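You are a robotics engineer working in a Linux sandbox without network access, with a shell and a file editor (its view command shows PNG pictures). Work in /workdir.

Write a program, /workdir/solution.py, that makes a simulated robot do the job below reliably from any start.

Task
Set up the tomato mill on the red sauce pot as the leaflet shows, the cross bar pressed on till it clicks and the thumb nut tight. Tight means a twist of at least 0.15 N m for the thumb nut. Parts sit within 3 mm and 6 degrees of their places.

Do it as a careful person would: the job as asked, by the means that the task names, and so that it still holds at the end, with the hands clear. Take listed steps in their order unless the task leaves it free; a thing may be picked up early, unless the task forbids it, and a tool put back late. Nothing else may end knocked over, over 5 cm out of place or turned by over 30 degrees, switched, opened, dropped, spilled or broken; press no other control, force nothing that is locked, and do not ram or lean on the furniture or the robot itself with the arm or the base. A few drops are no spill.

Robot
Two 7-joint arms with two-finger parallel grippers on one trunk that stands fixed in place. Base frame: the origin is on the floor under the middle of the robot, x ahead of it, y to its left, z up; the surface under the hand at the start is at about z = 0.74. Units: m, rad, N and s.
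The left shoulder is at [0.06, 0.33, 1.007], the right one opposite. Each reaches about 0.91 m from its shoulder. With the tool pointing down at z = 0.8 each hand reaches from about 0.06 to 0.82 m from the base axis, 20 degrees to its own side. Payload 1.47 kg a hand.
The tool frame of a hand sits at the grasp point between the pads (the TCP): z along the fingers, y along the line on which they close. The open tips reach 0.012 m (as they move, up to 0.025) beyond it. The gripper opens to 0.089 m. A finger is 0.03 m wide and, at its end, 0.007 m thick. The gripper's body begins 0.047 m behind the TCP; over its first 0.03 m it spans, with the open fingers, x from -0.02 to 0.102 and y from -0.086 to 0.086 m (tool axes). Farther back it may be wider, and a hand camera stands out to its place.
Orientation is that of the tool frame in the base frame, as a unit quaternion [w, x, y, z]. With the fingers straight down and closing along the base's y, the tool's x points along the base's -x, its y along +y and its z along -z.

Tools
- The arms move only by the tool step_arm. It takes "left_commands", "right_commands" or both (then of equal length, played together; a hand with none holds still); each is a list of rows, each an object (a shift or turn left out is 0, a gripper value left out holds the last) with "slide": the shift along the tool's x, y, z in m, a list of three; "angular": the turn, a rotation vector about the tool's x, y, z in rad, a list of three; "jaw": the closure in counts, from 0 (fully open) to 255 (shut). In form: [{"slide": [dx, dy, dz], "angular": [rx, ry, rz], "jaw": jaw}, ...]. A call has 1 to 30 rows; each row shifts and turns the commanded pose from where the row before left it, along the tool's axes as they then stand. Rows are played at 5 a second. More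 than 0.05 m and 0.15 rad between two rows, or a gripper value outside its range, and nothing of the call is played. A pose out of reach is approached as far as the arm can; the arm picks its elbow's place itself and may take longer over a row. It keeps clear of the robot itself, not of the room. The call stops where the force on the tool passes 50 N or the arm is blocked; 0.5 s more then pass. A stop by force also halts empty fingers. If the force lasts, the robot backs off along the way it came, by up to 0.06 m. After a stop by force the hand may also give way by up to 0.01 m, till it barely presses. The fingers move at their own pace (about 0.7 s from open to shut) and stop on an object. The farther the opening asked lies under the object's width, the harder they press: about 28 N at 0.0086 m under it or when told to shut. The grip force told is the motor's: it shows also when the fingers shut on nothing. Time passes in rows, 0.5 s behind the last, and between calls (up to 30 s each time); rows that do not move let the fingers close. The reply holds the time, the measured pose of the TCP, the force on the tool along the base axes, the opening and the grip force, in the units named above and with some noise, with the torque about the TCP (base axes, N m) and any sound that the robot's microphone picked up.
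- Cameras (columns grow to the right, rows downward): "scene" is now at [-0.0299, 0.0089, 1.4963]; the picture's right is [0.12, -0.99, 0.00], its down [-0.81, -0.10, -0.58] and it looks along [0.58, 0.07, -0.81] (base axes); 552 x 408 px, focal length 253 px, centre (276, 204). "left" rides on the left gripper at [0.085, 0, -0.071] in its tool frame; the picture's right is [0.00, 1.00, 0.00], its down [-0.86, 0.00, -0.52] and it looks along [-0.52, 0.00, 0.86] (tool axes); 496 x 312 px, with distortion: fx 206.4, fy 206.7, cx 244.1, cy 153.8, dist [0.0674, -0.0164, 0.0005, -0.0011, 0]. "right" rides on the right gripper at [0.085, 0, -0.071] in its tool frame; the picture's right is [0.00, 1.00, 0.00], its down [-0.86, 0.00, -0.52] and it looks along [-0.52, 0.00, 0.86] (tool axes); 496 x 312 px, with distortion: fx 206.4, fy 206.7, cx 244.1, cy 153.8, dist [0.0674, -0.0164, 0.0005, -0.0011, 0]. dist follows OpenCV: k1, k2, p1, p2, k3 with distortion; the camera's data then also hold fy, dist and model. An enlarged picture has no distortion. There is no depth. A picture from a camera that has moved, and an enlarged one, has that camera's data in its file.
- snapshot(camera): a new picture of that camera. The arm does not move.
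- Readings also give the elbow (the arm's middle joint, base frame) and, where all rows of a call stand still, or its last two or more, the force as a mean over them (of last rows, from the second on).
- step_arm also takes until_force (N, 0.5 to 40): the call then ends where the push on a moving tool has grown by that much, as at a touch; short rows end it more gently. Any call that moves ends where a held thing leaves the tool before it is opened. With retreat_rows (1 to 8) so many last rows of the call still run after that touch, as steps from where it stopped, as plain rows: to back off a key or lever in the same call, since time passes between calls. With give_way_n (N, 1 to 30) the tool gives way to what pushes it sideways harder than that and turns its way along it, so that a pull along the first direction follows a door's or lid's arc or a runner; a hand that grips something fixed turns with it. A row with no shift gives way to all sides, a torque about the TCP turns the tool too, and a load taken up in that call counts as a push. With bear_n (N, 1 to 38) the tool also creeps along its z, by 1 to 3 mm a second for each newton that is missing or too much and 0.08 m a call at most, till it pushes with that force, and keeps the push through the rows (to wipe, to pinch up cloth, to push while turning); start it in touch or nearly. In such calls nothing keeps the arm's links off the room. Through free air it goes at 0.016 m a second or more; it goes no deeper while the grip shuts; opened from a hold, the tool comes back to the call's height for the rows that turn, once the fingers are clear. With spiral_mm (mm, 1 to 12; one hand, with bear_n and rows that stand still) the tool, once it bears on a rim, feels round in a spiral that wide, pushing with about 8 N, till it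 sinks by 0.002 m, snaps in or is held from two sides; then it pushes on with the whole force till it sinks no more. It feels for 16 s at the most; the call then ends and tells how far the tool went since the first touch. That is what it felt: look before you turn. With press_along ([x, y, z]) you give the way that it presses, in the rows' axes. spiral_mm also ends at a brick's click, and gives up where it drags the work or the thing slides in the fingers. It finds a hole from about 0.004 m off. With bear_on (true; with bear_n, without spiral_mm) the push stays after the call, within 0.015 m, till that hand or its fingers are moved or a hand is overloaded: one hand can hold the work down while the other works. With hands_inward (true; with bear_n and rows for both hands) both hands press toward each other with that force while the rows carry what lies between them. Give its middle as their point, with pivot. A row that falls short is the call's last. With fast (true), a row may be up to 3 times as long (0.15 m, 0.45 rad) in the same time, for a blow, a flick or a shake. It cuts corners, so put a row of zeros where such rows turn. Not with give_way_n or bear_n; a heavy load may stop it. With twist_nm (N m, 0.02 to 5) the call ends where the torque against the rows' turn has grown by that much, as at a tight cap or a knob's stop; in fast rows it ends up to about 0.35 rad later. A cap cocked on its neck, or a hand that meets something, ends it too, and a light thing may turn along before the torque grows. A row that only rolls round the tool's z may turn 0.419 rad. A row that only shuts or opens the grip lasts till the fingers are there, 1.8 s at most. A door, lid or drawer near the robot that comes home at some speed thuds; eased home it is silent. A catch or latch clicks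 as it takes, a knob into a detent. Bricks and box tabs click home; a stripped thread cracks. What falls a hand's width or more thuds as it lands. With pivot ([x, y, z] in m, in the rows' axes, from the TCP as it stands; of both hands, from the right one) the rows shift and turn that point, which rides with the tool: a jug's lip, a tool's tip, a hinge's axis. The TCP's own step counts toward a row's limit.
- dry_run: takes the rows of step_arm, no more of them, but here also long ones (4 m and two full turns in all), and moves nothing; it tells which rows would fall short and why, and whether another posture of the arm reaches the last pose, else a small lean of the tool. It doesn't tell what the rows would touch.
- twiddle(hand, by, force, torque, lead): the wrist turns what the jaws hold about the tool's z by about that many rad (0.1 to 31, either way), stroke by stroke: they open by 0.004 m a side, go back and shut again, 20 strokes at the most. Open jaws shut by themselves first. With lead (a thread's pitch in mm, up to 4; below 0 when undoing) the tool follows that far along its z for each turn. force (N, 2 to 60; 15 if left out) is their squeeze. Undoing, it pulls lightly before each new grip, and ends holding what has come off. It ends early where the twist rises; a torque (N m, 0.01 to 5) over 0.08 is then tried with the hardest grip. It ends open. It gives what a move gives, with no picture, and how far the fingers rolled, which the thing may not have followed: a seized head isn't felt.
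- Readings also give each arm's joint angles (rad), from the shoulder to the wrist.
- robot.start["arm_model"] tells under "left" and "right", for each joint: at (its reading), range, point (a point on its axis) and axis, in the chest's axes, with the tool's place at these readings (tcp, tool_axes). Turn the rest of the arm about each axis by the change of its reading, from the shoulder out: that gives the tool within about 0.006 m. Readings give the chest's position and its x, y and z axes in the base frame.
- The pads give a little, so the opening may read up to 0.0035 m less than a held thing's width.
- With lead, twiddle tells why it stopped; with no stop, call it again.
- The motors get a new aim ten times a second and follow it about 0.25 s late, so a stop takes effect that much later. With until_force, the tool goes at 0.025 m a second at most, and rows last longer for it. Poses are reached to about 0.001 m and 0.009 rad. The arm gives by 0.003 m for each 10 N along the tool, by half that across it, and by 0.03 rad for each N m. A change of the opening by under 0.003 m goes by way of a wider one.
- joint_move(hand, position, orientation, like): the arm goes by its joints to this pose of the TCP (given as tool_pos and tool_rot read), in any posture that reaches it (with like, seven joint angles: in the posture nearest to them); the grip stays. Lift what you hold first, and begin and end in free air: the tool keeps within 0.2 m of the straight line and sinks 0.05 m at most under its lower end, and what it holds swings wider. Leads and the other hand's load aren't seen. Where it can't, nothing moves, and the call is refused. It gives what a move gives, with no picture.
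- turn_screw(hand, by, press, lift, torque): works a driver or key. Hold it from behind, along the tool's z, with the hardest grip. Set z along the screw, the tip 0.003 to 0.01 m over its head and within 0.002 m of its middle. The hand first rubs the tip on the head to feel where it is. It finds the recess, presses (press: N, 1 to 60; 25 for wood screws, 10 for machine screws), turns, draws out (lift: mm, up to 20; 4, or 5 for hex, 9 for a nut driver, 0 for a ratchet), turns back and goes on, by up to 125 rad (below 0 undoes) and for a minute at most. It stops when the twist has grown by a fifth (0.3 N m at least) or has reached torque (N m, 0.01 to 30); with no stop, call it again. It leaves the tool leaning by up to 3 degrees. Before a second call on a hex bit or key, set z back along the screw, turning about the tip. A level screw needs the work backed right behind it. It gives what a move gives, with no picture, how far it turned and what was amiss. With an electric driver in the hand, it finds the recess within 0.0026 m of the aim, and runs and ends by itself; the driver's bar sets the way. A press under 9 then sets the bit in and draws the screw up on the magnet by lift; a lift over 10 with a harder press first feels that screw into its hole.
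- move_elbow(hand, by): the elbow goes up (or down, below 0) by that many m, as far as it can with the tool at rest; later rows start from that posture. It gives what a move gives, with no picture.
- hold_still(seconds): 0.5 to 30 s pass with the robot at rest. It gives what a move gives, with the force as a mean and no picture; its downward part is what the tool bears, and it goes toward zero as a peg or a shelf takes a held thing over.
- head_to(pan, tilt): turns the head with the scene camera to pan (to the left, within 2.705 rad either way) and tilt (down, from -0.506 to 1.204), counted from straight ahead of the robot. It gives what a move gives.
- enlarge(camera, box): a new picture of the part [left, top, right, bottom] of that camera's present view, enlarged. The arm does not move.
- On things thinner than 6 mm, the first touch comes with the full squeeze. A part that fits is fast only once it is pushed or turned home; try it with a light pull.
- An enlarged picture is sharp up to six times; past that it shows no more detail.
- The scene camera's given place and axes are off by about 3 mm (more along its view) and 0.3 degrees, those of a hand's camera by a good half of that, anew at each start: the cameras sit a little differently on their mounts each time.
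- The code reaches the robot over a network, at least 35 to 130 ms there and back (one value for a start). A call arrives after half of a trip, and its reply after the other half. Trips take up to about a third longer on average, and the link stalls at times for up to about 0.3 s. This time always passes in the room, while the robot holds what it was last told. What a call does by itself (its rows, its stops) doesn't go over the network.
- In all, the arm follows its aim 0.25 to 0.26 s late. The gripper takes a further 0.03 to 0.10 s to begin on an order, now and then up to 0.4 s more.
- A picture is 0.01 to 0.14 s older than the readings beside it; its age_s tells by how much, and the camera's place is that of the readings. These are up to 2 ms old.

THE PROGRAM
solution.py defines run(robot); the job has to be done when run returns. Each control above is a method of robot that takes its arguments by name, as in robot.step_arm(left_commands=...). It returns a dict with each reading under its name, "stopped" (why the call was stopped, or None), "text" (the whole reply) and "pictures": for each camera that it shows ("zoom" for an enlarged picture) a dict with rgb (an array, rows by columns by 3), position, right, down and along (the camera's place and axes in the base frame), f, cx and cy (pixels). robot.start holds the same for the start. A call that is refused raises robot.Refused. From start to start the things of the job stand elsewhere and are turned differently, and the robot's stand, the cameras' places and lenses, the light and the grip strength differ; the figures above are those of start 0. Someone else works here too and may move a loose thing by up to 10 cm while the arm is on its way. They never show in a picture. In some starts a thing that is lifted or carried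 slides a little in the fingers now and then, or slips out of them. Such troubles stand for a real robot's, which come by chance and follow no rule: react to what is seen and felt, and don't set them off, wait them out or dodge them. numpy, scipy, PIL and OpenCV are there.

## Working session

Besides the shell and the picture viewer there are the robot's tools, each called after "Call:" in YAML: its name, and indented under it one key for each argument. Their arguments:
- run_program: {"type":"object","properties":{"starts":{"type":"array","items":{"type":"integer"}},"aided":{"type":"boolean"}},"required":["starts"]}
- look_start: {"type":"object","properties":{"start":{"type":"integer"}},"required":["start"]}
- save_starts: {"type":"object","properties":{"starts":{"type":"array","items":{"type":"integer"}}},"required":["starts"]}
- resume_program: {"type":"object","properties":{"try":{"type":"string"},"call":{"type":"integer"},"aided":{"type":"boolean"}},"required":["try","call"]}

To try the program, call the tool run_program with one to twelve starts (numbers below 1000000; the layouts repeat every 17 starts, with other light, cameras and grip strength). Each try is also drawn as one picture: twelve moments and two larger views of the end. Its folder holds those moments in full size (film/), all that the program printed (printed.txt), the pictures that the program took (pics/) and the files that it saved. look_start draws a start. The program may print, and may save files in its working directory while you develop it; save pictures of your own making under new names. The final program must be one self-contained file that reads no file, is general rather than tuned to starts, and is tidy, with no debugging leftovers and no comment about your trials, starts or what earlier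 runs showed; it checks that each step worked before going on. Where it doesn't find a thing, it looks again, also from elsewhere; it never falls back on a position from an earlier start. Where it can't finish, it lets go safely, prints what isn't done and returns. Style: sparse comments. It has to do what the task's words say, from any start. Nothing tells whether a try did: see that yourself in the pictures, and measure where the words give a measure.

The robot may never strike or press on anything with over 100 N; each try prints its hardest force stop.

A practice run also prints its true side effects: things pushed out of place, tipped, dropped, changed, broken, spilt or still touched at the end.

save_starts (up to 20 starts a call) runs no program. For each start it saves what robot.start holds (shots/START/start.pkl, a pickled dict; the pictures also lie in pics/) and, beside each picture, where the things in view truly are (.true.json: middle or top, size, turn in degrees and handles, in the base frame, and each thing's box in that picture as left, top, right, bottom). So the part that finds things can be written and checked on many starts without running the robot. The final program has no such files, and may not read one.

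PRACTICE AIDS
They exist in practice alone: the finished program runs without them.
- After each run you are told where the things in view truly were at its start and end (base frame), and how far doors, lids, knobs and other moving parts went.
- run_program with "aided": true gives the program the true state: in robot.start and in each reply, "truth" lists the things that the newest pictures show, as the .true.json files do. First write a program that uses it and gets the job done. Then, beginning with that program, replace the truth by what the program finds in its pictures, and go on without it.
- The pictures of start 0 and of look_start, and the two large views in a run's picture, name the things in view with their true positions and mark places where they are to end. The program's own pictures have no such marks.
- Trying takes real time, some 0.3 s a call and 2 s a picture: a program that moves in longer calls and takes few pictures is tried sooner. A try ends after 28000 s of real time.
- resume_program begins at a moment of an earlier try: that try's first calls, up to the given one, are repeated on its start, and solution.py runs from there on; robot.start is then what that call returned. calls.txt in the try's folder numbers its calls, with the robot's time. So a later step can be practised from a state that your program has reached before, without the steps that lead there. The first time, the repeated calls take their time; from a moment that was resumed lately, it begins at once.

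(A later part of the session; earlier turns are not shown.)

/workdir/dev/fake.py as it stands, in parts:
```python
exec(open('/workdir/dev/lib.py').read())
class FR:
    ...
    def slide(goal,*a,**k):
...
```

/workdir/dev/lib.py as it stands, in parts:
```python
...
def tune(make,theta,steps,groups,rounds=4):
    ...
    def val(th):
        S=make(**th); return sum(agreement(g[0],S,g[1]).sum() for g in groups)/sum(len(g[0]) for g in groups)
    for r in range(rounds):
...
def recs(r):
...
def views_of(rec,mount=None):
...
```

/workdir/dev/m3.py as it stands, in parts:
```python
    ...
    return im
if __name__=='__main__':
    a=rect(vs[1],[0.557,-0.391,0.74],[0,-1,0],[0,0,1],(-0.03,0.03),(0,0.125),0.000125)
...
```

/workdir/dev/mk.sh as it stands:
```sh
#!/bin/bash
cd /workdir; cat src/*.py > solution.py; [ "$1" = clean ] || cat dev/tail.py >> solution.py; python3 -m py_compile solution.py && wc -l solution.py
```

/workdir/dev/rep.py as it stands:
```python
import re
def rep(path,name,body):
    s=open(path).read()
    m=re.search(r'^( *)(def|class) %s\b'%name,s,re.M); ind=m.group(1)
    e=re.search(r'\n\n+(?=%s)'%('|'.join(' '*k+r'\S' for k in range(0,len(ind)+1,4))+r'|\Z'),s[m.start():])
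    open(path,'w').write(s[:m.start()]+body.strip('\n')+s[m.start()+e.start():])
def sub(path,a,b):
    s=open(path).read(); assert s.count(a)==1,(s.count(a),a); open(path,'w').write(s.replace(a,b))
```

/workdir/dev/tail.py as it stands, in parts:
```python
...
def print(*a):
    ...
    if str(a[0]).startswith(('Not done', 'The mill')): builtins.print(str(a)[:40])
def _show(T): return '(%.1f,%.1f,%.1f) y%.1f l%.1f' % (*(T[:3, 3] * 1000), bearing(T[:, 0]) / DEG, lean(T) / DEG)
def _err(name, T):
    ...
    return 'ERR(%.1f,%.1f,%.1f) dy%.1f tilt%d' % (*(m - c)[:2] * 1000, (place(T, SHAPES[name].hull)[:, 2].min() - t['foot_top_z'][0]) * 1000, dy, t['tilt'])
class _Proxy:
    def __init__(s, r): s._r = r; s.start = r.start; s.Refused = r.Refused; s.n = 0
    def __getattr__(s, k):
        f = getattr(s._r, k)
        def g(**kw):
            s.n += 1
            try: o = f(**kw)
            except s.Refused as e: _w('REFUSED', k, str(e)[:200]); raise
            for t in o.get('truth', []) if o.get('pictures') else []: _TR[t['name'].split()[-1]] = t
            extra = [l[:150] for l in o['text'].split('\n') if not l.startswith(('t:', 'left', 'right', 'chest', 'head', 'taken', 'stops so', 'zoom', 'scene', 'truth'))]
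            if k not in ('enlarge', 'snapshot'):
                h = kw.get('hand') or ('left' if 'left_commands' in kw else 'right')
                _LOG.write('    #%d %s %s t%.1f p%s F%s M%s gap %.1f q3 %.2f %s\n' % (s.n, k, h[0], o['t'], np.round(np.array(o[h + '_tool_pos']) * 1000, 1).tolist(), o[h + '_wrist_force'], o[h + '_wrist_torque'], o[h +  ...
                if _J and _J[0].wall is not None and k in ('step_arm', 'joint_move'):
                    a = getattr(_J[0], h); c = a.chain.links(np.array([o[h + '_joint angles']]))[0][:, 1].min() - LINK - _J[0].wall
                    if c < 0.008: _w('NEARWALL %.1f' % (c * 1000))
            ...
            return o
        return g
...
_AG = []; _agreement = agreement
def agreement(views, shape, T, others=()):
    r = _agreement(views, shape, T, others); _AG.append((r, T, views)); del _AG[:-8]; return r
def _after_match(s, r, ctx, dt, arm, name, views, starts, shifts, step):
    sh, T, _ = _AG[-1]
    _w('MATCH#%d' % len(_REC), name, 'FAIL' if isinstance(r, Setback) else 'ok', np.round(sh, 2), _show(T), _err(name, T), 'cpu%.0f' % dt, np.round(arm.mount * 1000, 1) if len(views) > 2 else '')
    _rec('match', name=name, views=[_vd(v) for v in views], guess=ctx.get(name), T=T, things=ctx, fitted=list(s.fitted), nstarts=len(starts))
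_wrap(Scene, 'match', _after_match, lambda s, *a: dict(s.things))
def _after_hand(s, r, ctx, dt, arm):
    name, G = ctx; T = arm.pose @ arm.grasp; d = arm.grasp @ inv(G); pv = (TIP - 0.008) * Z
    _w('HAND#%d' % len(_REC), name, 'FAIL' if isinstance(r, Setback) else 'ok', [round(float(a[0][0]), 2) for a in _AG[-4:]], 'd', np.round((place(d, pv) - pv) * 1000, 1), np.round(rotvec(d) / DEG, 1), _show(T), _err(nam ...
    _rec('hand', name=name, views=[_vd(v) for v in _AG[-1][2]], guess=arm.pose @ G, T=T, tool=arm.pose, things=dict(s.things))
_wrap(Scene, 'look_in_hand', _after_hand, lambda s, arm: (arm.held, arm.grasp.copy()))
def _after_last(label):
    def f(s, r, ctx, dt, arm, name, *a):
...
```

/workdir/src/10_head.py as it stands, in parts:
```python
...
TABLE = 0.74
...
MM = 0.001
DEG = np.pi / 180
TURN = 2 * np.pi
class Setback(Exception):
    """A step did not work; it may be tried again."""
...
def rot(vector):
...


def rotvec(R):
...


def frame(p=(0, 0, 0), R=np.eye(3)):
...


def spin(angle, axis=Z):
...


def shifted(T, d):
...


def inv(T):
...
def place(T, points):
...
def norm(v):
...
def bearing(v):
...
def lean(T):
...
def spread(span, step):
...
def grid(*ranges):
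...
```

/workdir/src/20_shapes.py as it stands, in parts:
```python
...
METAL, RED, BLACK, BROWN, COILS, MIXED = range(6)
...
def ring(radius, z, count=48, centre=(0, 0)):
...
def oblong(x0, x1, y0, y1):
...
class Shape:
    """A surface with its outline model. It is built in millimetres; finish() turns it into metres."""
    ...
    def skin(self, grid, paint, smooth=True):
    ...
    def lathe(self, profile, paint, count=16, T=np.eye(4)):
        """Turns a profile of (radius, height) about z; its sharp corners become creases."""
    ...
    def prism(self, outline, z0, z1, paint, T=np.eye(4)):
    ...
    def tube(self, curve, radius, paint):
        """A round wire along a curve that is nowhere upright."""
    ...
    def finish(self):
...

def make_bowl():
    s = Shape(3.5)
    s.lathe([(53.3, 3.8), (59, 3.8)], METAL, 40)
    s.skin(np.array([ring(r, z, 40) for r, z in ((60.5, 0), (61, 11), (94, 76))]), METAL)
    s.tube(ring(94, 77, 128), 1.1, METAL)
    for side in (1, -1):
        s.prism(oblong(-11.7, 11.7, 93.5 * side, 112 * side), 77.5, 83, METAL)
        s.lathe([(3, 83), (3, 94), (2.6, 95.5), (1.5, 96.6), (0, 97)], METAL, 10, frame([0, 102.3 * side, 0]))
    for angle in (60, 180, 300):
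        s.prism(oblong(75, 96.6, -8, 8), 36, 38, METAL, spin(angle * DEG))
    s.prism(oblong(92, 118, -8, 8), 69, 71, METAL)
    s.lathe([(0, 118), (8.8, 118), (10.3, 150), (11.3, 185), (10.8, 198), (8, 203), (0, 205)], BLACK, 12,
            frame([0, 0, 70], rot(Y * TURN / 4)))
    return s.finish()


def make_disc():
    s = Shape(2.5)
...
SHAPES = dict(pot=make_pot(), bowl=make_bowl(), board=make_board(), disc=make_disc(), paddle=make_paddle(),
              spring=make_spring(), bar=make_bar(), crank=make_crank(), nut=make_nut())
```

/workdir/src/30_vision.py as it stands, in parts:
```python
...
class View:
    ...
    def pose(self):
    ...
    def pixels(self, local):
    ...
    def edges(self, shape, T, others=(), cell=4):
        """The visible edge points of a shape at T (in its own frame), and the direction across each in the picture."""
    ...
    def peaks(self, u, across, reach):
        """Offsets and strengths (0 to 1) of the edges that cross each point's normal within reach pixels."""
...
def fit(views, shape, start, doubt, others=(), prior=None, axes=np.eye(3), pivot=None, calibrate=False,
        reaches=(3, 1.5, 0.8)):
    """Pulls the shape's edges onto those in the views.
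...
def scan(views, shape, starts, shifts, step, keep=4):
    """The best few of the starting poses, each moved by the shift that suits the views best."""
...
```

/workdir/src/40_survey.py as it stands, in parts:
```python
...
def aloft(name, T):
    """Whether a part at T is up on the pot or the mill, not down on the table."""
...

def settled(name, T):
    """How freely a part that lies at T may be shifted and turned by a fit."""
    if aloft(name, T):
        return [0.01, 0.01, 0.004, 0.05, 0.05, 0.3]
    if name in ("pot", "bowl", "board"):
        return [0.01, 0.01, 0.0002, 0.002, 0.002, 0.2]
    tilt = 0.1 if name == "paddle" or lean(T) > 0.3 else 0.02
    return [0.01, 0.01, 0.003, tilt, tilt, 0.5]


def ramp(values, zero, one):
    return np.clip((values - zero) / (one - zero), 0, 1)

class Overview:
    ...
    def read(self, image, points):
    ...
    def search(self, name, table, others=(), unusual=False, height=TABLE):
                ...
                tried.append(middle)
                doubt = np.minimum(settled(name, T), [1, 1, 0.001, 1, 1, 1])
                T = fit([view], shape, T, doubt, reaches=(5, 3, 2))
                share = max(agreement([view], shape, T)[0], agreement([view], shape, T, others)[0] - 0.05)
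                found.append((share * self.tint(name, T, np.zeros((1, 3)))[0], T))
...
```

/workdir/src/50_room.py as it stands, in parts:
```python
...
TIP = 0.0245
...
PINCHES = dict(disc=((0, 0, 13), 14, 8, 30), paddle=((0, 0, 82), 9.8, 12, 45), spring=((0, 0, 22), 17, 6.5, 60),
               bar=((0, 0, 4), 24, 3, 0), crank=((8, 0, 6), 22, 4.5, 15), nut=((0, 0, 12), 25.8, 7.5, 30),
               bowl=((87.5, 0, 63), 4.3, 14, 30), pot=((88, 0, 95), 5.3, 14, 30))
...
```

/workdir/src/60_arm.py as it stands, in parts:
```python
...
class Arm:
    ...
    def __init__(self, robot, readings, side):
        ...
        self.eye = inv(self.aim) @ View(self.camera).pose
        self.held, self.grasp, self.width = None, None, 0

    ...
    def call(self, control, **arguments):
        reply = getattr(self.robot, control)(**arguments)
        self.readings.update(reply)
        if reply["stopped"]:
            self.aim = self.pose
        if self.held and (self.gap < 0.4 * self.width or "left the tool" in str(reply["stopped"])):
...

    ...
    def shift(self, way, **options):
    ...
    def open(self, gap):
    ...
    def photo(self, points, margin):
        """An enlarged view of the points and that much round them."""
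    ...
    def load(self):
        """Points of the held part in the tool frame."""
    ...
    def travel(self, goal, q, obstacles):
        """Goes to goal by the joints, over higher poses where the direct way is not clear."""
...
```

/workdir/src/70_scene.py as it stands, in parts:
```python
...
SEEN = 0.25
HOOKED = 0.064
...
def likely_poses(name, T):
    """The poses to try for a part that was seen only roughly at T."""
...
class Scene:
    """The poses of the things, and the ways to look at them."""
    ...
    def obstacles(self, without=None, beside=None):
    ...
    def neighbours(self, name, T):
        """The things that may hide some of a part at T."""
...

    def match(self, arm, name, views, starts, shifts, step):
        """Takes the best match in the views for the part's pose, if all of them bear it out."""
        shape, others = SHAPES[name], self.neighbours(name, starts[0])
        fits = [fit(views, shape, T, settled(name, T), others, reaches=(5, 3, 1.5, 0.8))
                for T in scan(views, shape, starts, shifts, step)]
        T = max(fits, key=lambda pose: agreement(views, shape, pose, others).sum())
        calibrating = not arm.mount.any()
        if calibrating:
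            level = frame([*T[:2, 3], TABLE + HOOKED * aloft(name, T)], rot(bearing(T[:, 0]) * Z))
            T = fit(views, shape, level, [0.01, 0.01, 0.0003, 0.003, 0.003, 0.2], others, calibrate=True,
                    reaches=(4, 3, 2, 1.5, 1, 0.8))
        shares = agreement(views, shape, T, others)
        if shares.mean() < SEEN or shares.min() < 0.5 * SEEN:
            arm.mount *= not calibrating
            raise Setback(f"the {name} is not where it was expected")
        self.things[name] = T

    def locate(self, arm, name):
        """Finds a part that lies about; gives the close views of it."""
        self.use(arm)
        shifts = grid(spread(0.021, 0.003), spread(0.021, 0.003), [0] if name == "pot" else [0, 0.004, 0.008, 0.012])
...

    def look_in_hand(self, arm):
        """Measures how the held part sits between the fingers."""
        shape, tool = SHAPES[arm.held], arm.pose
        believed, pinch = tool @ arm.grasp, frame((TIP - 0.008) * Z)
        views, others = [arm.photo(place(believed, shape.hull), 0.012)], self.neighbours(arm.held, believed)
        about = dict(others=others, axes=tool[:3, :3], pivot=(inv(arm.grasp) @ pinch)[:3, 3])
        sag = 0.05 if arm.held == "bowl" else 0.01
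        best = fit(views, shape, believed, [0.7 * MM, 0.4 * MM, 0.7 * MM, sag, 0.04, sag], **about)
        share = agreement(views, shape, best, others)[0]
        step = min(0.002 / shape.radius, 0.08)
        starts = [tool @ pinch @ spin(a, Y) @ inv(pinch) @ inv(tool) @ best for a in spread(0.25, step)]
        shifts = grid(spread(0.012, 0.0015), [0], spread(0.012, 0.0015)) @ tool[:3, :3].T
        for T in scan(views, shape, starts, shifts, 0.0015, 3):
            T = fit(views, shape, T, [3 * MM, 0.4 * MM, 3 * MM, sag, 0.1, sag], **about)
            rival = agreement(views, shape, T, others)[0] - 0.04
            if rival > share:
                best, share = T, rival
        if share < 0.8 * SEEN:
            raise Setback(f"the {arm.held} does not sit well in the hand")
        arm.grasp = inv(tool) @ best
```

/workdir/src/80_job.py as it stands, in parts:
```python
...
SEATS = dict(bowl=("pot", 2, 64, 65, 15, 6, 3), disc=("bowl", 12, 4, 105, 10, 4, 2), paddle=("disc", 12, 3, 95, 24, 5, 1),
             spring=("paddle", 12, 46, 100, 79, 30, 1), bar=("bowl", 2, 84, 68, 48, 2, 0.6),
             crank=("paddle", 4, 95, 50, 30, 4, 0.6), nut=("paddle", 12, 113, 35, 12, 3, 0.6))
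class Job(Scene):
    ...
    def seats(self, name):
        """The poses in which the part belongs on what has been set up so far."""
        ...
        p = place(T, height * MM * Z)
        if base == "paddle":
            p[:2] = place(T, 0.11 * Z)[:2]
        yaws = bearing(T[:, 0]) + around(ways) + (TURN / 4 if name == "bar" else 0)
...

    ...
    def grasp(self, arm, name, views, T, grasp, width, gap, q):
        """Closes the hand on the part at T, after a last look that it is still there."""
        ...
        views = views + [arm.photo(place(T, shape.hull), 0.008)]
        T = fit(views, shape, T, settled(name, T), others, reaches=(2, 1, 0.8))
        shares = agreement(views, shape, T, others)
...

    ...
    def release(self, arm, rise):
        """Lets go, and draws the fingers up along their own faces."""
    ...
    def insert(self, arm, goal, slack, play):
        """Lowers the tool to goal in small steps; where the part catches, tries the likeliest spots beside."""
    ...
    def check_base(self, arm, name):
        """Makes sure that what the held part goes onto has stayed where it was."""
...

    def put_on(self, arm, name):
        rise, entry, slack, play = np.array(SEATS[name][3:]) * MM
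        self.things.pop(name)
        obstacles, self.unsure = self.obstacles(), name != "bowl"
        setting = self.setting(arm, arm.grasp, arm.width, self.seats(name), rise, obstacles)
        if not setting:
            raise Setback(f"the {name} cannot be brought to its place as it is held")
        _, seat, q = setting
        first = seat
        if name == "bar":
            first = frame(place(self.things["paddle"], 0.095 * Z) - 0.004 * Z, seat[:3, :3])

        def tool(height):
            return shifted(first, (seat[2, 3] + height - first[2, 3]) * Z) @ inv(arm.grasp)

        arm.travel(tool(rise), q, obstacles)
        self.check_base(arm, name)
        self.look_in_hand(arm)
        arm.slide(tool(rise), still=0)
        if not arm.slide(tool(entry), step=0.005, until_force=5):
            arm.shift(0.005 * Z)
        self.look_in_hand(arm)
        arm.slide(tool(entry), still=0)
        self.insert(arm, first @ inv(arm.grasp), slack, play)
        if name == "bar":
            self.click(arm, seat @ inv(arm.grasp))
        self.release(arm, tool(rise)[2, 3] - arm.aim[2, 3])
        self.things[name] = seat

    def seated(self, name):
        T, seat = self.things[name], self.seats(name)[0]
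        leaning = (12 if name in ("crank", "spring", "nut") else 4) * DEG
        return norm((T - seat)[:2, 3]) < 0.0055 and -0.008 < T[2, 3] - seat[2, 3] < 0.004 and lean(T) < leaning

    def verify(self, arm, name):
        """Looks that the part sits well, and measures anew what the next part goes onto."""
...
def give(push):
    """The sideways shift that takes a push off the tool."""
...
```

View /tmp/a.png

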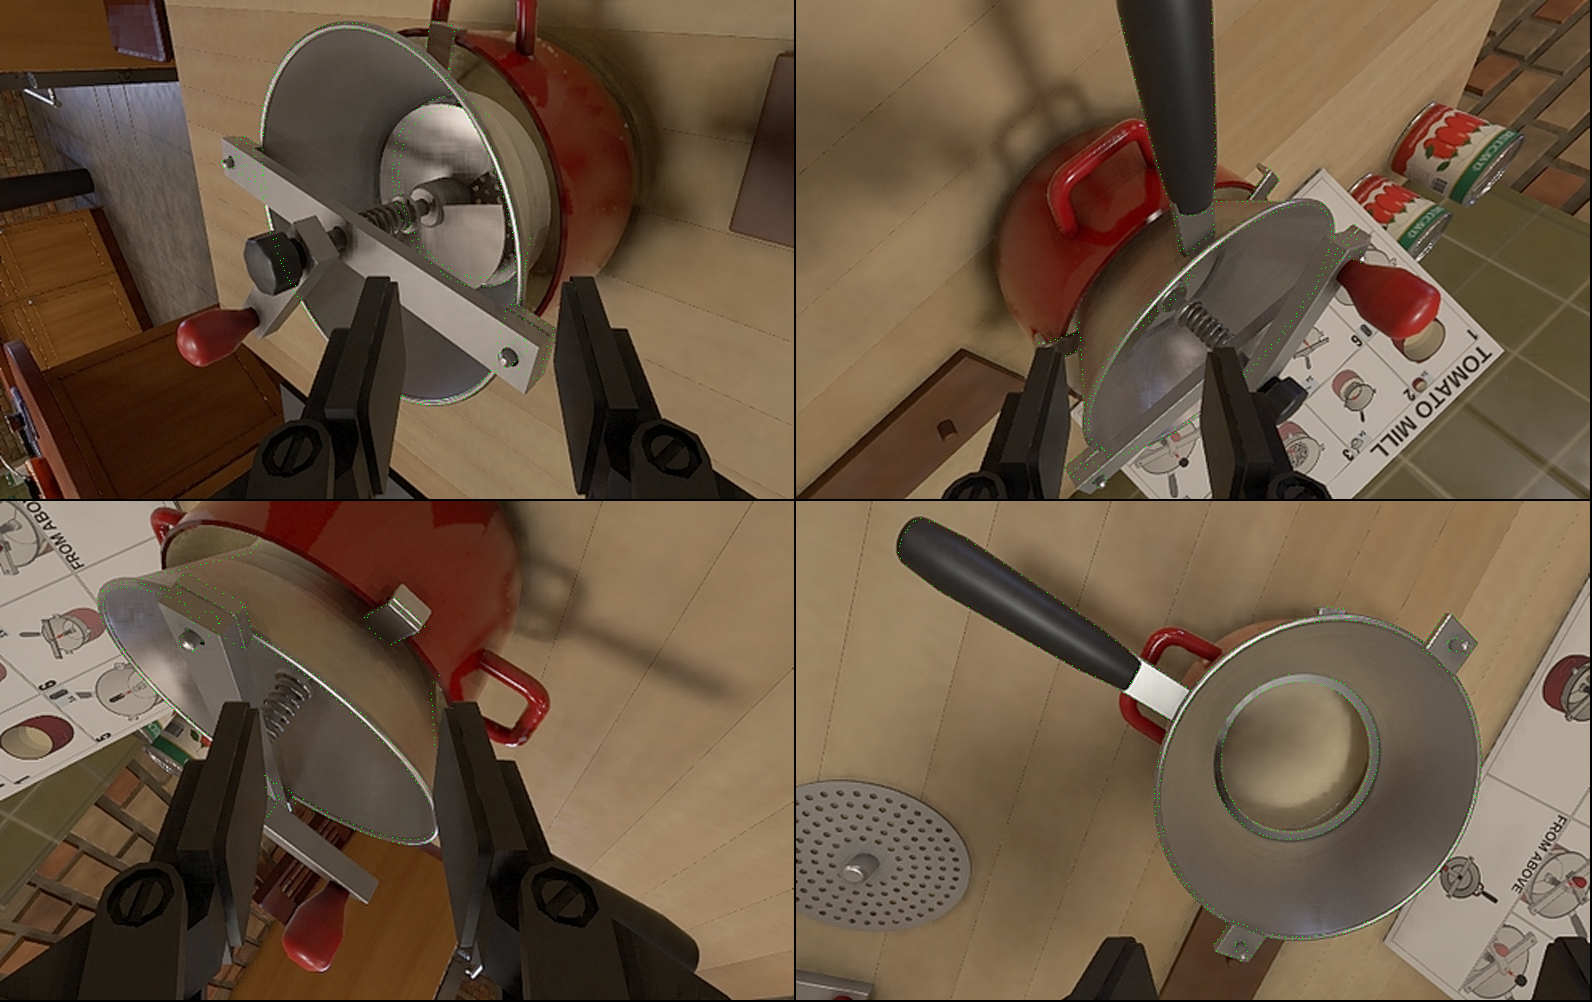

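```bash
cd /workdir; export OMP_NUM_THREADS=1 OPENBLAS_NUM_THREADS=1; cat > /tmp/e1.py <<'E'
exec(open('/workdir/dev/rep.py').read())
H,V,S,R,A,C,J=['/workdir/src/%s.py'%n for n in ('20_shapes','30_vision','40_survey','50_room','60_arm','70_scene','80_job')]
rep(H,'make_bowl','''
def make_bowl():
    s = Shape(3.5)
    s.lathe([(53.6, 3.7), (59.6, 3.7)], METAL, 40)
    s.skin(np.array([ring(r, z, 40) for r, z in ((60.6, 0), (60.6, 13), (94.8, 76.7))]), METAL)
    s.tube(ring(94.8, 77.7, 128), 1.05, METAL)
    for side in (1, -1):
        s.prism(oblong(-11.6, 11.6, 93 * side, 113 * side), 78, 83, METAL)
        s.lathe([(3, 83), (3, 94), (2.6, 95.5), (1.5, 96.6), (0, 97)], METAL, 10, frame([0, 103 * side, 0]))
    for angle in (60, 180, 300):
        s.prism(oblong(75, 98.5, -7.8, 7.8), 36.2, 38, METAL, spin(angle * DEG))
        s.prism(oblong(96.7, 98.5, -7.8, 7.8), 29, 36.2, METAL, spin(angle * DEG))
    s.prism(oblong(92, 118.4, -8.5, 8.5), 68.7, 70.7, METAL)
    s.lathe([(0, 118.4), (8.4, 118.4), (10.4, 150), (11, 185), (10.5, 196), (8, 201), (0, 202.5)], BLACK, 12,
            frame([0, 0, 69.7], rot(Y * TURN / 4)))
    return s.finish()
''')
rep(S,'settled','''
def settled(name, T):
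    """For a part seen at T: the pose to expect, and how freely a fit may shift and turn it from there."""
    low = place(T, SHAPES[name].hull)[:, 2].min()
    if aloft(name, T):
        return T, [0.01, 0.01, 0.004, 0.05, 0.05, 0.3]
    if low > TABLE + 0.005 and name not in ("pot", "bowl", "board"):
        return T, [0.01, 0.01, 0.003, 0.1, 0.1, 0.5]
    if name == "paddle" or lean(T) > 0.06:
        return shifted(T, (TABLE - low) * Z), [0.01, 0.01, 0.001, 0.1, 0.1, 0.5]
    return frame([*T[:2, 3], TABLE], rot(bearing(T[:, 0]) * Z)), [0.01, 0.01, 0.0002, 0.003, 0.003, 0.3]
''')
sub(S,'''                doubt = np.minimum(settled(name, T), [1, 1, 0.001, 1, 1, 1])
                T = fit([view], shape, T, doubt, reaches=(5, 3, 2))
''','''                T, doubt = settled(name, T)
                T = fit([view], shape, T, np.minimum(doubt, [1, 1, 0.001, 1, 1, 1]), reaches=(5, 3, 2))
''')
rep(V,'agreement','''
def agreement(views, shape, T, others=()):
    """The share of the shape's edges that the picture bears out, for each view that should show some."""
    shares = []
    for view in views:
        points, across = view.edges(shape, T, others)
        if len(points) >= 8:
            local = place(inv(view.pose) @ T, points)
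            slack = np.hypot(0.8, 0.35 * MM * view.f / local[:, 2:])
            offsets, strengths = view.peaks(view.pixels(local), across, 2 * slack.max())
            shares.append((strengths * np.exp(-0.5 * (offsets / slack) ** 2)).max(1).mean())
    return np.array(shares or [0.0])
''')
rep(C,'match','''
    def match(self, arm, name, views, starts, shifts, step):
        """Takes the best match in the views for the part's pose, if all of them bear it out."""
        shape, others = SHAPES[name], self.neighbours(name, starts[0])
        fits = []
        for T in scan(views, shape, starts, shifts, step):
            T = fit(views, shape, T, [0.01, 0.01, 0.004, 0.05, 0.05, 0.3], others, reaches=(5, 3, 1.5))
            fits.append(fit(views, shape, *settled(name, T), others, reaches=(2, 1.5, 0.8)))
        T = max(fits, key=lambda pose: agreement(views, shape, pose, others).sum())
        calibrating = not arm.mount.any()
        if calibrating:
            level = frame([*T[:2, 3], TABLE + HOOKED * aloft(name, T)], rot(bearing(T[:, 0]) * Z))
            T = fit(views, shape, level, [0.01, 0.01, 0.0002, 0.003, 0.003, 0.2], others, calibrate=True,
                    reaches=(4, 3, 2, 1.5, 1, 0.8))
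        shares = agreement(views, shape, T, others)
        if len(shares) < 2 or shares.mean() < SEEN or shares.min() < 0.5 * SEEN:
            arm.mount *= not calibrating
            raise Setback(f"the {name} is not where it was expected")
        self.things[name] = T
''')
sub(J,'T = fit(views, shape, T, settled(name, T), others, reaches=(2, 1, 0.8))','T = fit(views, shape, *settled(name, T), others, reaches=(2, 1, 0.8))')
rep(C,'look_in_hand','''
    def look_in_hand(self, arm):
        """Measures how the held part sits between the fingers."""
        shape, tool = SHAPES[arm.held], arm.pose
        believed, pinch = tool @ arm.grasp, tool @ frame((TIP - 0.008) * Z)
        views, others = [arm.photo(place(believed, shape.hull), 0.012)], self.neighbours(arm.held, believed)
        about = dict(others=others, axes=tool[:3, :3], pivot=(inv(believed) @ pinch)[:3, 3])
        sag = 0.06 if arm.held == "bowl" else 0.01
        best = fit(views, shape, believed, [0.7 * MM, 0.4 * MM, 0.7 * MM, sag, 0.04, sag], **about)
        share = agreement(views, shape, best, others)[0]
        turns = grid([0], spread(0.25, min(0.002 / shape.radius, 0.08)), [0])
        shifts = grid(spread(0.012, 0.0015), [0], spread(0.012, 0.0015))
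        if arm.held == "bowl":
            turns, shifts = grid(*[spread(0.08, 0.04)] * 3), grid(spread(0.003, 0.003), [0], spread(0.006, 0.003))
        starts = [pinch @ frame(R=rot(turn)) @ inv(pinch) @ believed for turn in turns]
        for T in scan(views, shape, starts, shifts @ tool[:3, :3].T, np.ptp(shifts[:2]), 5):
            T = fit(views, shape, T, [3 * MM, 0.4 * MM, 3 * MM, sag, 0.1, sag], reaches=(4, 3, 1.5, 0.8), **about)
            rival = agreement(views, shape, T, others)[0] - 0.03 - 6 * norm(place(T, about["pivot"]) - pinch[:3, 3])
            if rival > share:
                best, share = T, rival
        if share < 0.8 * SEEN:
            raise Setback(f"the {arm.held} does not sit well in the hand")
        arm.grasp = inv(tool) @ best
''')
sub(C,'np.ptp(shifts[:2]), 5)','norm(shifts[1] - shifts[0]), 5)')
E
python3 /tmp/e1.py; cat > dev/replay.py <<'E'
exec(open('/workdir/dev/lib.py').read())
import types
_t=open('/workdir/dev/tail.py').read(); _TR={}; exec(_t[_t.index('def _show'):_t.index('class _Proxy')])
AG=[]; _ag=agreement
def agreement(views,shape,T,others=()):
    r=_ag(views,shape,T,others); AG.append((r,T)); return r
def replay(run,names=None,kinds=('match','hand'),upto=999):
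    s=Scene.__new__(Scene); M={'left':np.zeros(6),'right':np.zeros(6)}; last={}; G=None; side='left'; out=[]
    for i,r in enumerate(recs(run)[:upto]):
        if r['kind']=='sight': continue
        n=r['name']; _TR.clear(); _TR.update(r['truth']); s.things=dict(r['things']); cal=len(r['views'])==4
        if cal and M['left'].any(): side='right'
        if names and n not in names and not cal: continue
        arm=types.SimpleNamespace(mount=M[side],held=None); V=views_of(r,M[side]); t=time.time(); ok='ok'
        if r['kind']=='match':
            if 'match' not in kinds and not cal: last[n]=fit(V,SHAPES[n],*settled(n,r['T']),s.neighbours(n,r['T'])); continue
            s.fitted=r['fitted']; g=r['guess']
            if r['nstarts']>1: a=(likely_poses(n,g),grid(spread(0.021,0.003),spread(0.021,0.003),[0] if n=='pot' else [0,.004,.008,.012]),0.003)
            else: a=([g],grid(spread(0.006,0.002),spread(0.006,0.002),spread(0.006,0.003)),0.002)
            try: s.match(arm,n,V,*a)
            except Setback: ok='FAIL'
            sh,T=AG[-1]; last[n]=T
            print(i,'M',n,ok,np.round(sh,2),'z%.1f l%.1f'%(T[2,3]*1000,lean(T)/DEG),_err(n,T),np.round(arm.mount*1000,1) if cal else '')
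        elif r['kind']=='GRASP':
            T=fit(V,SHAPES[n],last.get(n,r['T']),[.0005,.0005,.0002,.003,.003,.01]); G=inv(r['tool'])@T; first=True
        elif r['kind']=='hand' and 'hand' in kinds:
            if first: G[1,3]=(inv(r['tool'])@r['guess'])[1,3] if n=='bowl' else G[1,3]-(G@np.r_[np.array(PINCHES[n][0])*MM,1])[1]
            first=False; arm.pose,arm.grasp,arm.held,arm.photo=r['tool'],G,n,lambda *a:V[0]; AG.clear()
            try: s.look_in_hand(arm)
            except Setback: ok='FAIL'
            d=arm.grasp@inv(G); pv=(TIP-.008)*Z; G=arm.grasp; T=arm.pose@G
            print(i,'H',n,ok,[round(float(a[0][0]),2) for a in AG],'d',np.round((place(d,pv)-pv)*1000,1),np.round(rotvec(d)/DEG,1),'l%.1f'%(lean(T)/DEG),_err(n,T),'%.0fs'%(time.time()-t))
            out.append((i,V[0],T,n))
    return out
if __name__=='__main__':
    replay(sys.argv[1],sys.argv[2].split(',') if len(sys.argv)>2 and sys.argv[2]!='-' else None,sys.argv[3].split(',') if len(sys.argv)>3 else ('match','hand'))
E
(python3 dev/replay.py 026_start36 bowl hand > /tmp/o1 &  python3 dev/replay.py 026_start50 - > /tmp/o2; wait); cat /tmp/o1 | head -12; cut -c1-150 /tmp/o2 | head -64
```

```text
0 M bowl ok [0.89 0.8  0.78 0.74] z739.9 l0.1 ERR(-0.5,0.5,0.0) dy-0.2 tilt0 [ 1.9 -0.5  2.2 -0.5  3.  -0.8]
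10 H bowl ok [0.2, 0.42, 0.49, 0.52, 0.51, 0.47] d [-1.7  0.2  0.8] [-2.5  0.8  2.7] l3.6 ERR(-1.7,-2.6,1.7) dy-1.0 tilt3 4s
12 H bowl ok [0.53, 0.56, 0.58, 0.53, 0.44, 0.46] d [-2.   0.2  0.7] [-0.3  1.9 -0.2] l4.4 ERR(1.3,2.7,5.7) dy0.1 tilt4 4s
13 H bowl ok [0.57, 0.59, 0.46, 0.49, 0.55, 0.45] d [-0.1  0.1 -0.2] [-0.1  0.1  0. ] l3.3 ERR(0.9,3.9,2.0) dy0.7 tilt3 4s
17 H bowl ok [0.27, 0.59, 0.48, 0.56, 0.5, 0.58] d [ 0.1  0.1 -0.3] [-2.5 -0.5  1.9] l3.9 ERR(2.1,1.1,3.1) dy-0.7 tilt3 4s
19 H bowl ok [0.56, 0.58, 0.56, 0.49, 0.42, 0.49] d [ 0.2  0.1 -0.2] [ 0.3  0.2 -0.2] l2.5 ERR(2.8,1.2,0.7) dy-1.5 tilt2 4s
20 H bowl ok [0.59, 0.6, 0.45, 0.44, 0.45, 0.54] d [-0.2  0.2  0. ] [-0.1 -0.2  0.1] l3.1 ERR(2.0,0.8,2.6) dy-1.5 tilt2 4s
24 H bowl ok [0.26, 0.57, 0.45, 0.46, 0.43, 0.56] d [-0.9  0.1 -0. ] [-2.5 -0.3  2.3] l4.0 ERR(2.6,1.4,2.5) dy-1.3 tilt3 5s
26 H bowl ok [0.54, 0.45, 0.56, 0.44, 0.49, 0.45] d [0.4 0.1 0.2] [ 0.2 -0.  -0. ] l2.9 ERR(2.2,0.9,1.7) dy-1.6 tilt2 4s
27 H bowl ok [0.53, 0.54, 0.47, 0.47, 0.44, 0.51] d [-0.1  0.2  0. ] [-0.1  0.4 -0.4] l3.1 ERR(2.7,0.2,2.5) dy-1.5 tilt2 4s
31 H bowl ok [0.26, 0.58, 0.59, 0.46, 0.51, 0.5] d [-0.9  0.1 -0.5] [-2.3 -0.3  2.2] l3.9 ERR(2.1,0.2,2.5) dy-1.3 tilt3 4s
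33 H bowl ok [0.57, 0.57, 0.47, 0.51, 0.41, 0.52] d [-0.   0.  -0.1] [-0.4  0.2  0.1] l3.7 ERR(1.8,0.7,-0.1) dy-1.5 tilt2 4s
0 M bowl ok [0.89 0.84 0.8  0.81] z740.2 l0.1 ERR(-0.2,1.3,0.2) dy-0.3 tilt0 [ 0.3  0.9 -0.6  0.5 -0.1 -0.5]
1 M pot ok [0.5  0.52] z740.2 l0.0 ERR(1.3,1.3,0.2) dy-0.9 tilt0 
2 M bowl ok [0.9  0.87] z740.1 l0.1 ERR(-0.2,1.2,0.2) dy-0.2 tilt0 
4 H bowl ok [0.42, 0.56, 0.56, 0.51, 0.56, 0.55] d [-1.   0.3  1.6] [-1.7 -0.3  2.2] l2.7 ERR(-1.8,2.0,2.6) dy-1.0 tilt2 4s
5 M pot ok [0.53 0.54] z740.1 l0.0 ERR(1.1,1.4,0.1) dy-1.0 tilt0 
7 M bowl ok [0.9  0.85] z740.1 l0.1 ERR(0.6,0.1,0.1) dy0.5 tilt0 
9 H bowl ok [0.26, 0.49, 0.49, 0.46, 0.49, 0.49] d [-0.5  0.2 -0.2] [-2.5 -0.1  3.1] l3.8 ERR(-3.4,-0.7,1.2) dy-2.4 tilt2 4s
11 H bowl ok [0.54, 0.56, 0.51, 0.58, 0.59, 0.5] d [-2.3  0.2 -0. ] [0.4 0.  0.7] l2.9 ERR(1.7,-0.1,1.6) dy-1.2 tilt2 4s
12 H bowl ok [0.42, 0.46, 0.6, 0.53, 0.56, 0.56] d [-0.5  0.2  1.9] [-0.2  0.7 -0.5] l1.0 ERR(2.7,0.6,1.4) dy-0.6 tilt1 4s
13 M bowl ok [0.91 0.79] z803.9 l0.1 ERR(0.0,0.6,-0.0) dy-0.2 tilt0 
14 M bowl ok [0.81 0.74 0.75 0.72] z804.2 l0.1 ERR(-0.4,-0.0,0.3) dy-0.2 tilt0 [-0.6  0.1  1.7 -1.   1.9  0.9]
15 M disc ok [0.79 0.8 ] z740.0 l0.0 ERR(0.0,-0.3,-0.0) dy0.0 tilt0 
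17 H disc ok [0.76, 0.77, 0.77, 0.77, 0.77, 0.77] d [0.4 0.6 0.3] [-0.1 -0.3  0. ] l0.3 ERR(-0.6,-0.8,-0.4) dy0.0 tilt0 0s
19 H disc ok [0.61, 0.61, 0.61, 0.61, 0.61, 0.61] d [ 0.1  0.1 -0.4] [ 0.1 -0.   0. ] l0.2 ERR(-0.3,-1.0,-0.2) dy0.0 tilt0 1s
20 H disc ok [0.64, 0.67, 0.66, 0.66, 0.66, 0.66] d [-0.5  0.2  0.2] [ 0.1 -0.1  0. ] l0.2 ERR(-0.6,-0.2,-0.3) dy0.0 tilt0 1s
21 M disc ok [0.6  0.71] z808.0 l1.4 ERR(0.4,0.3,-1.3) dy0.0 tilt0 
22 M bowl ok [0.79 0.75] z804.2 l0.2 ERR(-0.5,-0.5,0.2) dy-0.1 tilt0 
23 M paddle ok [0.75 0.74] z739.8 l2.7 ERR(-0.2,-1.0,2.3) dy0.8 tilt3 
25 H paddle ok [0.62, 0.63, 0.64, 0.64, 0.64, 0.64] d [ 0.1  0.4 -0.4] [0.2 0.4 0.2] l3.0 ERR(-0.4,-0.3,3.0) dy0.5 tilt3 1s
27 H paddle ok [0.54, 0.55, 0.56, 0.55, 0.53, 0.55] d [0.4 0.1 0.4] [ 0.3  0.6 -0.1] l0.7 ERR(-0.2,-0.6,-0.1) dy0.4 tilt0 1s
28 H paddle ok [0.59, 0.59, 0.6, 0.6, 0.58, 0.58] d [-0.3  0.  -0.5] [-0.  -0.6  0.1] l0.4 ERR(0.6,-0.0,0.1) dy0.1 tilt1 1s
29 M paddle ok [0.71 0.7 ] z810.6 l0.2 ERR(0.2,-0.5,-0.5) dy0.1 tilt0 
30 M spring ok [0.55 0.65] z746.2 l1.9 ERR(0.2,-1.1,-2.2) dy0.0 tilt0 
32 H spring ok [0.5, 0.52, 0.42, 0.43, 0.53, 0.47] d [-0.1  0.5 -0.1] [-0.1  1.5  0.1] l2.3 ERR(0.7,-0.6,-1.7) dy0.0 tilt0 1s
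34 H spring ok [0.52, 0.5, 0.46, 0.55, 0.49, 0.53] d [0.  0.  0.2] [ 0.  -0.7 -0. ] l2.5 ERR(1.1,0.8,-2.3) dy0.0 tilt2 1s
35 H spring ok [0.5, 0.48, 0.41, 0.46, 0.47, 0.48] d [-0.   0.2  0.1] [-0.   0.3  0. ] l2.8 ERR(0.1,0.7,-2.0) dy0.0 tilt2 1s
36 M spring ok [0.59 0.63] z850.3 l1.7 ERR(0.5,0.3,-4.1) dy0.0 tilt0 
37 M paddle ok [0.57 0.69] z810.8 l0.1 ERR(0.4,-0.5,-0.2) dy0.0 tilt0 
38 M bowl ok [0.8  0.76] z803.7 l0.6 ERR(-0.1,-0.1,-0.8) dy-0.4 tilt0 
39 M bar ok [0.7  0.73] z742.2 l6.3 ERR(0.5,0.5,-1.9) dy0.4 tilt0 
40 M bar ok [0.8  0.86] z739.9 l0.1 ERR(0.0,0.7,-0.2) dy0.3 tilt0 
41 M bar ok [0.88 0.65] z740.0 l0.0 ERR(-0.6,0.5,-0.0) dy0.4 tilt0 
42 M bar ok [0.93 0.84] z739.9 l0.1 ERR(-0.3,0.3,-0.2) dy0.3 tilt0 
44 H bar ok [0.85, 0.85, 0.85, 0.85, 0.85, 0.82] d [0.1 0.5 0.5] [-0.  -0.2  0. ] l0.3 ERR(0.3,-0.3,-0.7) dy0.3 tilt0 0s
46 H bar ok [0.65, 0.81, 0.8, 0.81, 0.62, 0.62] d [-0.  -0.3  2.5] [ 0.   0.1 -0.2] l1.0 ERR(-0.1,-0.5,-1.0) dy-0.2 tilt1 1s
47 H bar ok [0.8, 0.82, 0.72, 0.7, 0.75, 0.75] d [-0.2  0.3 -0.4] [-0.1 -0.3  0.1] l1.0 ERR(-0.0,-0.0,-1.9) dy-0.4 tilt1 1s
48 M bowl ok [0.7  0.71] z804.3 l0.4 ERR(-0.2,0.2,0.2) dy-0.2 tilt0 
49 M spring ok [0.58 0.63] z849.2 l1.7 ERR(0.1,0.7,-5.2) dy0.0 tilt0 
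50 M paddle ok [0.75 0.63] z810.7 l0.2 ERR(-0.1,0.1,-0.3) dy0.5 tilt0 
51 M bar ok [0.84 0.84] z740.1 l0.0 ERR(-0.3,-0.1,0.0) dy0.3 tilt0 
53 H bar ok [0.84, 0.83, 0.86, 0.68, 0.85, 0.86] d [0.2 0.5 0.5] [-0.1 -0.2  0.1] l0.2 ERR(0.2,0.4,-1.1) dy0.1 tilt0 0s
55 H bar ok [0.72, 0.73, 0.58, 0.59, 0.72, 0.68] d [ 0.2 -0.4  0.5] [ 0.1  0.  -0.3] l1.3 ERR(0.9,0.5,0.5) dy-0.0 tilt2 1s
56 H bar ok [0.81, 0.81, 0.81, 0.82, 0.77, 0.74] d [-0.2  0.1 -0.1] [-0.  -0.1  0.2] l1.4 ERR(0.9,-0.2,-0.1) dy-0.1 tilt2 1s
57 M bar ok [0.61 0.74] z887.7 l0.4 ERR(-0.5,-0.2,-0.6) dy0.2 tilt0 
58 M paddle ok [0.63 0.69] z811.0 l0.4 ERR(-0.4,0.4,-0.1) dy0.1 tilt0 
59 M crank ok [0.54 0.8 ] z740.0 l0.0 ERR(-0.8,0.2,-0.0) dy-0.0 tilt0 
61 H crank ok [0.54, 0.53, 0.54, 0.53, 0.54, 0.51] d [-0.1  0.2  0.3] [0.1 0.1 0.3] l0.2 ERR(-0.9,-0.2,-0.5) dy-0.4 tilt0 0s
63 H crank ok [0.47, 0.48, 0.47, 0.48, 0.45, 0.45] d [-0.4  0.1 -0.1] [-0.   0.   0.1] l0.7 ERR(-0.6,-0.4,-0.6) dy-0.5 tilt0 1s
64 H crank ok [0.46, 0.46, 0.47, 0.47, 0.51, 0.48] d [0.2 0.1 0.1] [-0.  -0.6  0. ] l0.5 ERR(0.3,-0.0,-0.9) dy-0.5 tilt0 1s
65 M crank ok [0.74 0.66] z907.1 l8.2 ERR(0.6,-0.2,0.1) dy0.1 tilt8 
66 M paddle ok [0.71 0.71] z811.0 l1.6 ERR(0.7,0.4,1.6) dy0.0 tilt2 
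67 M nut ok [0.63 0.59] z740.0 l0.0 ERR(0.1,-0.9,0.0) dy0.0 tilt0 
69 H nut ok [0.51, 0.53, 0.53, 0.5, 0.51, 0.5] d [0.2 0.4 0.1] [-0.2 -1.6  0.2] l1.6 ERR(0.2,-1.1,-0.4) dy0.0 tilt0 0s
71 H nut ok [0.54, 0.55, 0.56, 0.5, 0.28, 0.22] d [-0.4  0.2 -0.3] [0.  0.3 0. ] l1.1 ERR(0.1,0.2,0.0) dy0.0 tilt2 0s
72 H nut ok [0.51, 0.52, 0.5, 0.52, 0.51, 0.29] d [0.2 0.1 0.2] [ 0.   0.1 -0. ] l0.7 ERR(0.5,-0.1,0.2) dy0.0 tilt2 1s
73 M nut ok [0.47 0.56] z924.1 l3.0 ERR(0.0,0.2,-0.3) dy0.0 tilt1 
74 M crank ok [0.65 0.64] z905.9 l2.3 ERR(-1.3,0.4,-0.8) dy-0.4 tilt2 
75 M nut ok [0.59 0.67] z918.4 l2.5 ERR(-0.9,-0.6,0.1) dy0.0 tilt2 
76 M pot ok [0.31 0.37 0.26] z740.0 l0.0 ERR(0.2,0.2,-0.0) dy-1.0 tilt0 
77 M bowl ok [0.63 0.55 0.52] z804.3 l0.2 ERR(-0.1,0.2,0.4) dy-0.4 tilt0 
78 M nut ok [0.62 0.57] z917.9 l4.1 ERR(-0.8,0.1,-0.6) dy0.0 tilt2 
79 M pot ok [0.24 0.37 0.2 ] z740.0 l0.1 ERR(-1.2,-0.3,-0.1) dy-2.0 tilt0 
80 M bowl ok [0.64 0.53 0.51] z804.5 l0.1 ERR(0.1,0.1,0.6) dy-0.5 tilt0 
81 M nut ok [0.64 0.57] z918.2 l4.1 ERR(-0.9,-0.2,-0.4) dy0.0 tilt2 
```

```bash
cd /workdir; export OMP_NUM_THREADS=1 OPENBLAS_NUM_THREADS=1; cat > /tmp/e1.py <<'E'
exec(open('/workdir/dev/rep.py').read())
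H,V,S,R,A,C,J=['/workdir/src/%s.py'%n for n in ('20_shapes','30_vision','40_survey','50_room','60_arm','70_scene','80_job')]
rep(S,'settled','''
def settled(name, T):
    """For a part seen at T: the pose to expect, and how freely a fit may shift and turn it from there."""
    hull = SHAPES[name].hull
    heights = place(T, hull)[:, 2]
    if aloft(name, T):
        return T, [0.01, 0.01, 0.004, 0.05, 0.05, 0.3]
    if name not in ("pot", "bowl", "board") and heights.min() > TABLE + 0.005:
        return T, [0.01, 0.01, 0.003, 0.1, 0.1, 0.5]
    if name == "paddle" or name not in ("pot", "bowl") and np.ptp(heights - hull[:, 2]) > 0.006:
        return shifted(T, (TABLE - heights.min()) * Z), [0.01, 0.01, 0.001, 0.1, 0.1, 0.5]
    return frame([*T[:2, 3], TABLE], rot(bearing(T[:, 0]) * Z)), [0.01, 0.01, 0.0002, 0.003, 0.003, 0.3]
''')
sub(A,'self.held, self.grasp, self.width = None, None, 0','self.held, self.grasp, self.width, self.snapped = None, None, 0, False')
sub(A,'''        self.readings.update(reply)
''','''        self.readings.update(reply)
        self.snapped |= "snap" in reply["text"] or "click" in reply["text"]
''')
rep(J,'click','''
    def click(self, arm):
        """Presses the bar onto the pins, giving way to them, until it is heard to snap on."""
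        for _ in range(20):
            if arm.snapped:
                return
            push, turn = arm.read("wrist_force"), arm.read("wrist_torque")[2]
            P = shifted(arm.aim, give(push) - 1.2 * MM * (push[2] < 11) * Z)
            arm.slide(frame(P[:3, 3], rot(0.045 * turn * (abs(turn) > 0.05) * Z) @ P[:3, :3]))
        raise Setback("the bar did not click on")
''')
rep(J,'put_on','''
    def put_on(self, arm, name):
        rise, entry, slack, play = np.array(SEATS[name][3:]) * MM
        self.things.pop(name)
        obstacles, self.unsure = self.obstacles(), name != "bowl"
        setting = self.setting(arm, arm.grasp, arm.width, self.seats(name), rise, obstacles)
        if not setting:
            raise Setback(f"the {name} cannot be brought to its place as it is held")
        _, seat, q = setting

        def tool(height):
            return shifted(seat, height * Z) @ inv(arm.grasp)

        arm.travel(tool(rise), q, obstacles)
        self.check_base(arm, name)
        self.look_in_hand(arm)
        arm.slide(tool(rise), still=0)
        if not arm.slide(tool(entry), step=0.005, until_force=5):
            arm.shift(0.005 * Z)
        self.look_in_hand(arm)
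        arm.slide(tool(entry), still=0)
        arm.snapped = False
        self.insert(arm, tool(0), slack, play)
        if name == "bar":
            self.click(arm)
        self.release(arm, tool(rise)[2, 3] - arm.aim[2, 3])
        self.things[name] = seat
''')
sub(J,'''        if base == "paddle":
            p[:2] = place(T, 0.11 * Z)[:2]''','''        if "paddle" in self.fitted:
            p[:2] = place(self.things["paddle"], 0.11 * Z)[:2]''')
sub(J,'bar=("bowl", 2, 84, 68, 48, 2, 0.6)','bar=("bowl", 2, 84, 68, 48, 9, 0.6)')
rep(J,'seated','''
    def seated(self, name):
        T, seat = self.things[name], self.seats(name)[0]
        off, high, leaning = dict(bowl=(9, 2, 1.6), disc=(4, 4, 4), paddle=(4, 4, 4), bar=(3, 2.5, 4)).get(name, (5, 4, 12))
        return norm((T - seat)[:2, 3]) < off * MM and -0.008 < T[2, 3] - seat[2, 3] < high * MM and lean(T) < leaning * DEG
''')
E
python3 /tmp/e1.py; dev/mk.sh; python3 - <<'E'
import pickle
s=pickle.load(open('/workdir/shots/0/start.pkl','rb')); print(s['text'][:1500])
E
```

```text
1720 solution.py
t: 0.0
left_tool_pos: [0.3903, 0.035, 1.0679]
left_tool_rot: [0.0, 0.0, 1.0, 0.0]
left_wrist_force: [0.1, 0.3, -0.3]
left_wrist_torque: [-0.01, 0.01, 0.02]
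left_finger_gap: 0.0889
left_grasp_force: 0.2
left_joint angles: [0.574, -0.127, 0.145, 1.888, 0.019, 1.377, -2.428]
left_elbow: [0.0691, 0.3147, 1.3044]
right_tool_pos: [0.4391, -0.3712, 1.1108]
right_tool_rot: [0.0, 0.0, 1.0, 0.0]
right_wrist_force: [0.6, 0.4, -0.3]
right_wrist_torque: [0.02, 0.01, 0.0]
right_finger_gap: 0.0888
right_grasp_force: 0.0
right_joint angles: [-1.089, -0.473, 0.738, 1.937, 0.311, 1.566, 2.731]
right_elbow: [0.0443, -0.2253, 1.2869]
chest position: [-0.0001, -0.0001, 1.0068]
chest axes: [[1.0, 0.0, 0.0], [0.0, 1.0, 0.0], [0.0, 0.0, 1.0]]
head pan, tilt: [0.122, 0.951]
```

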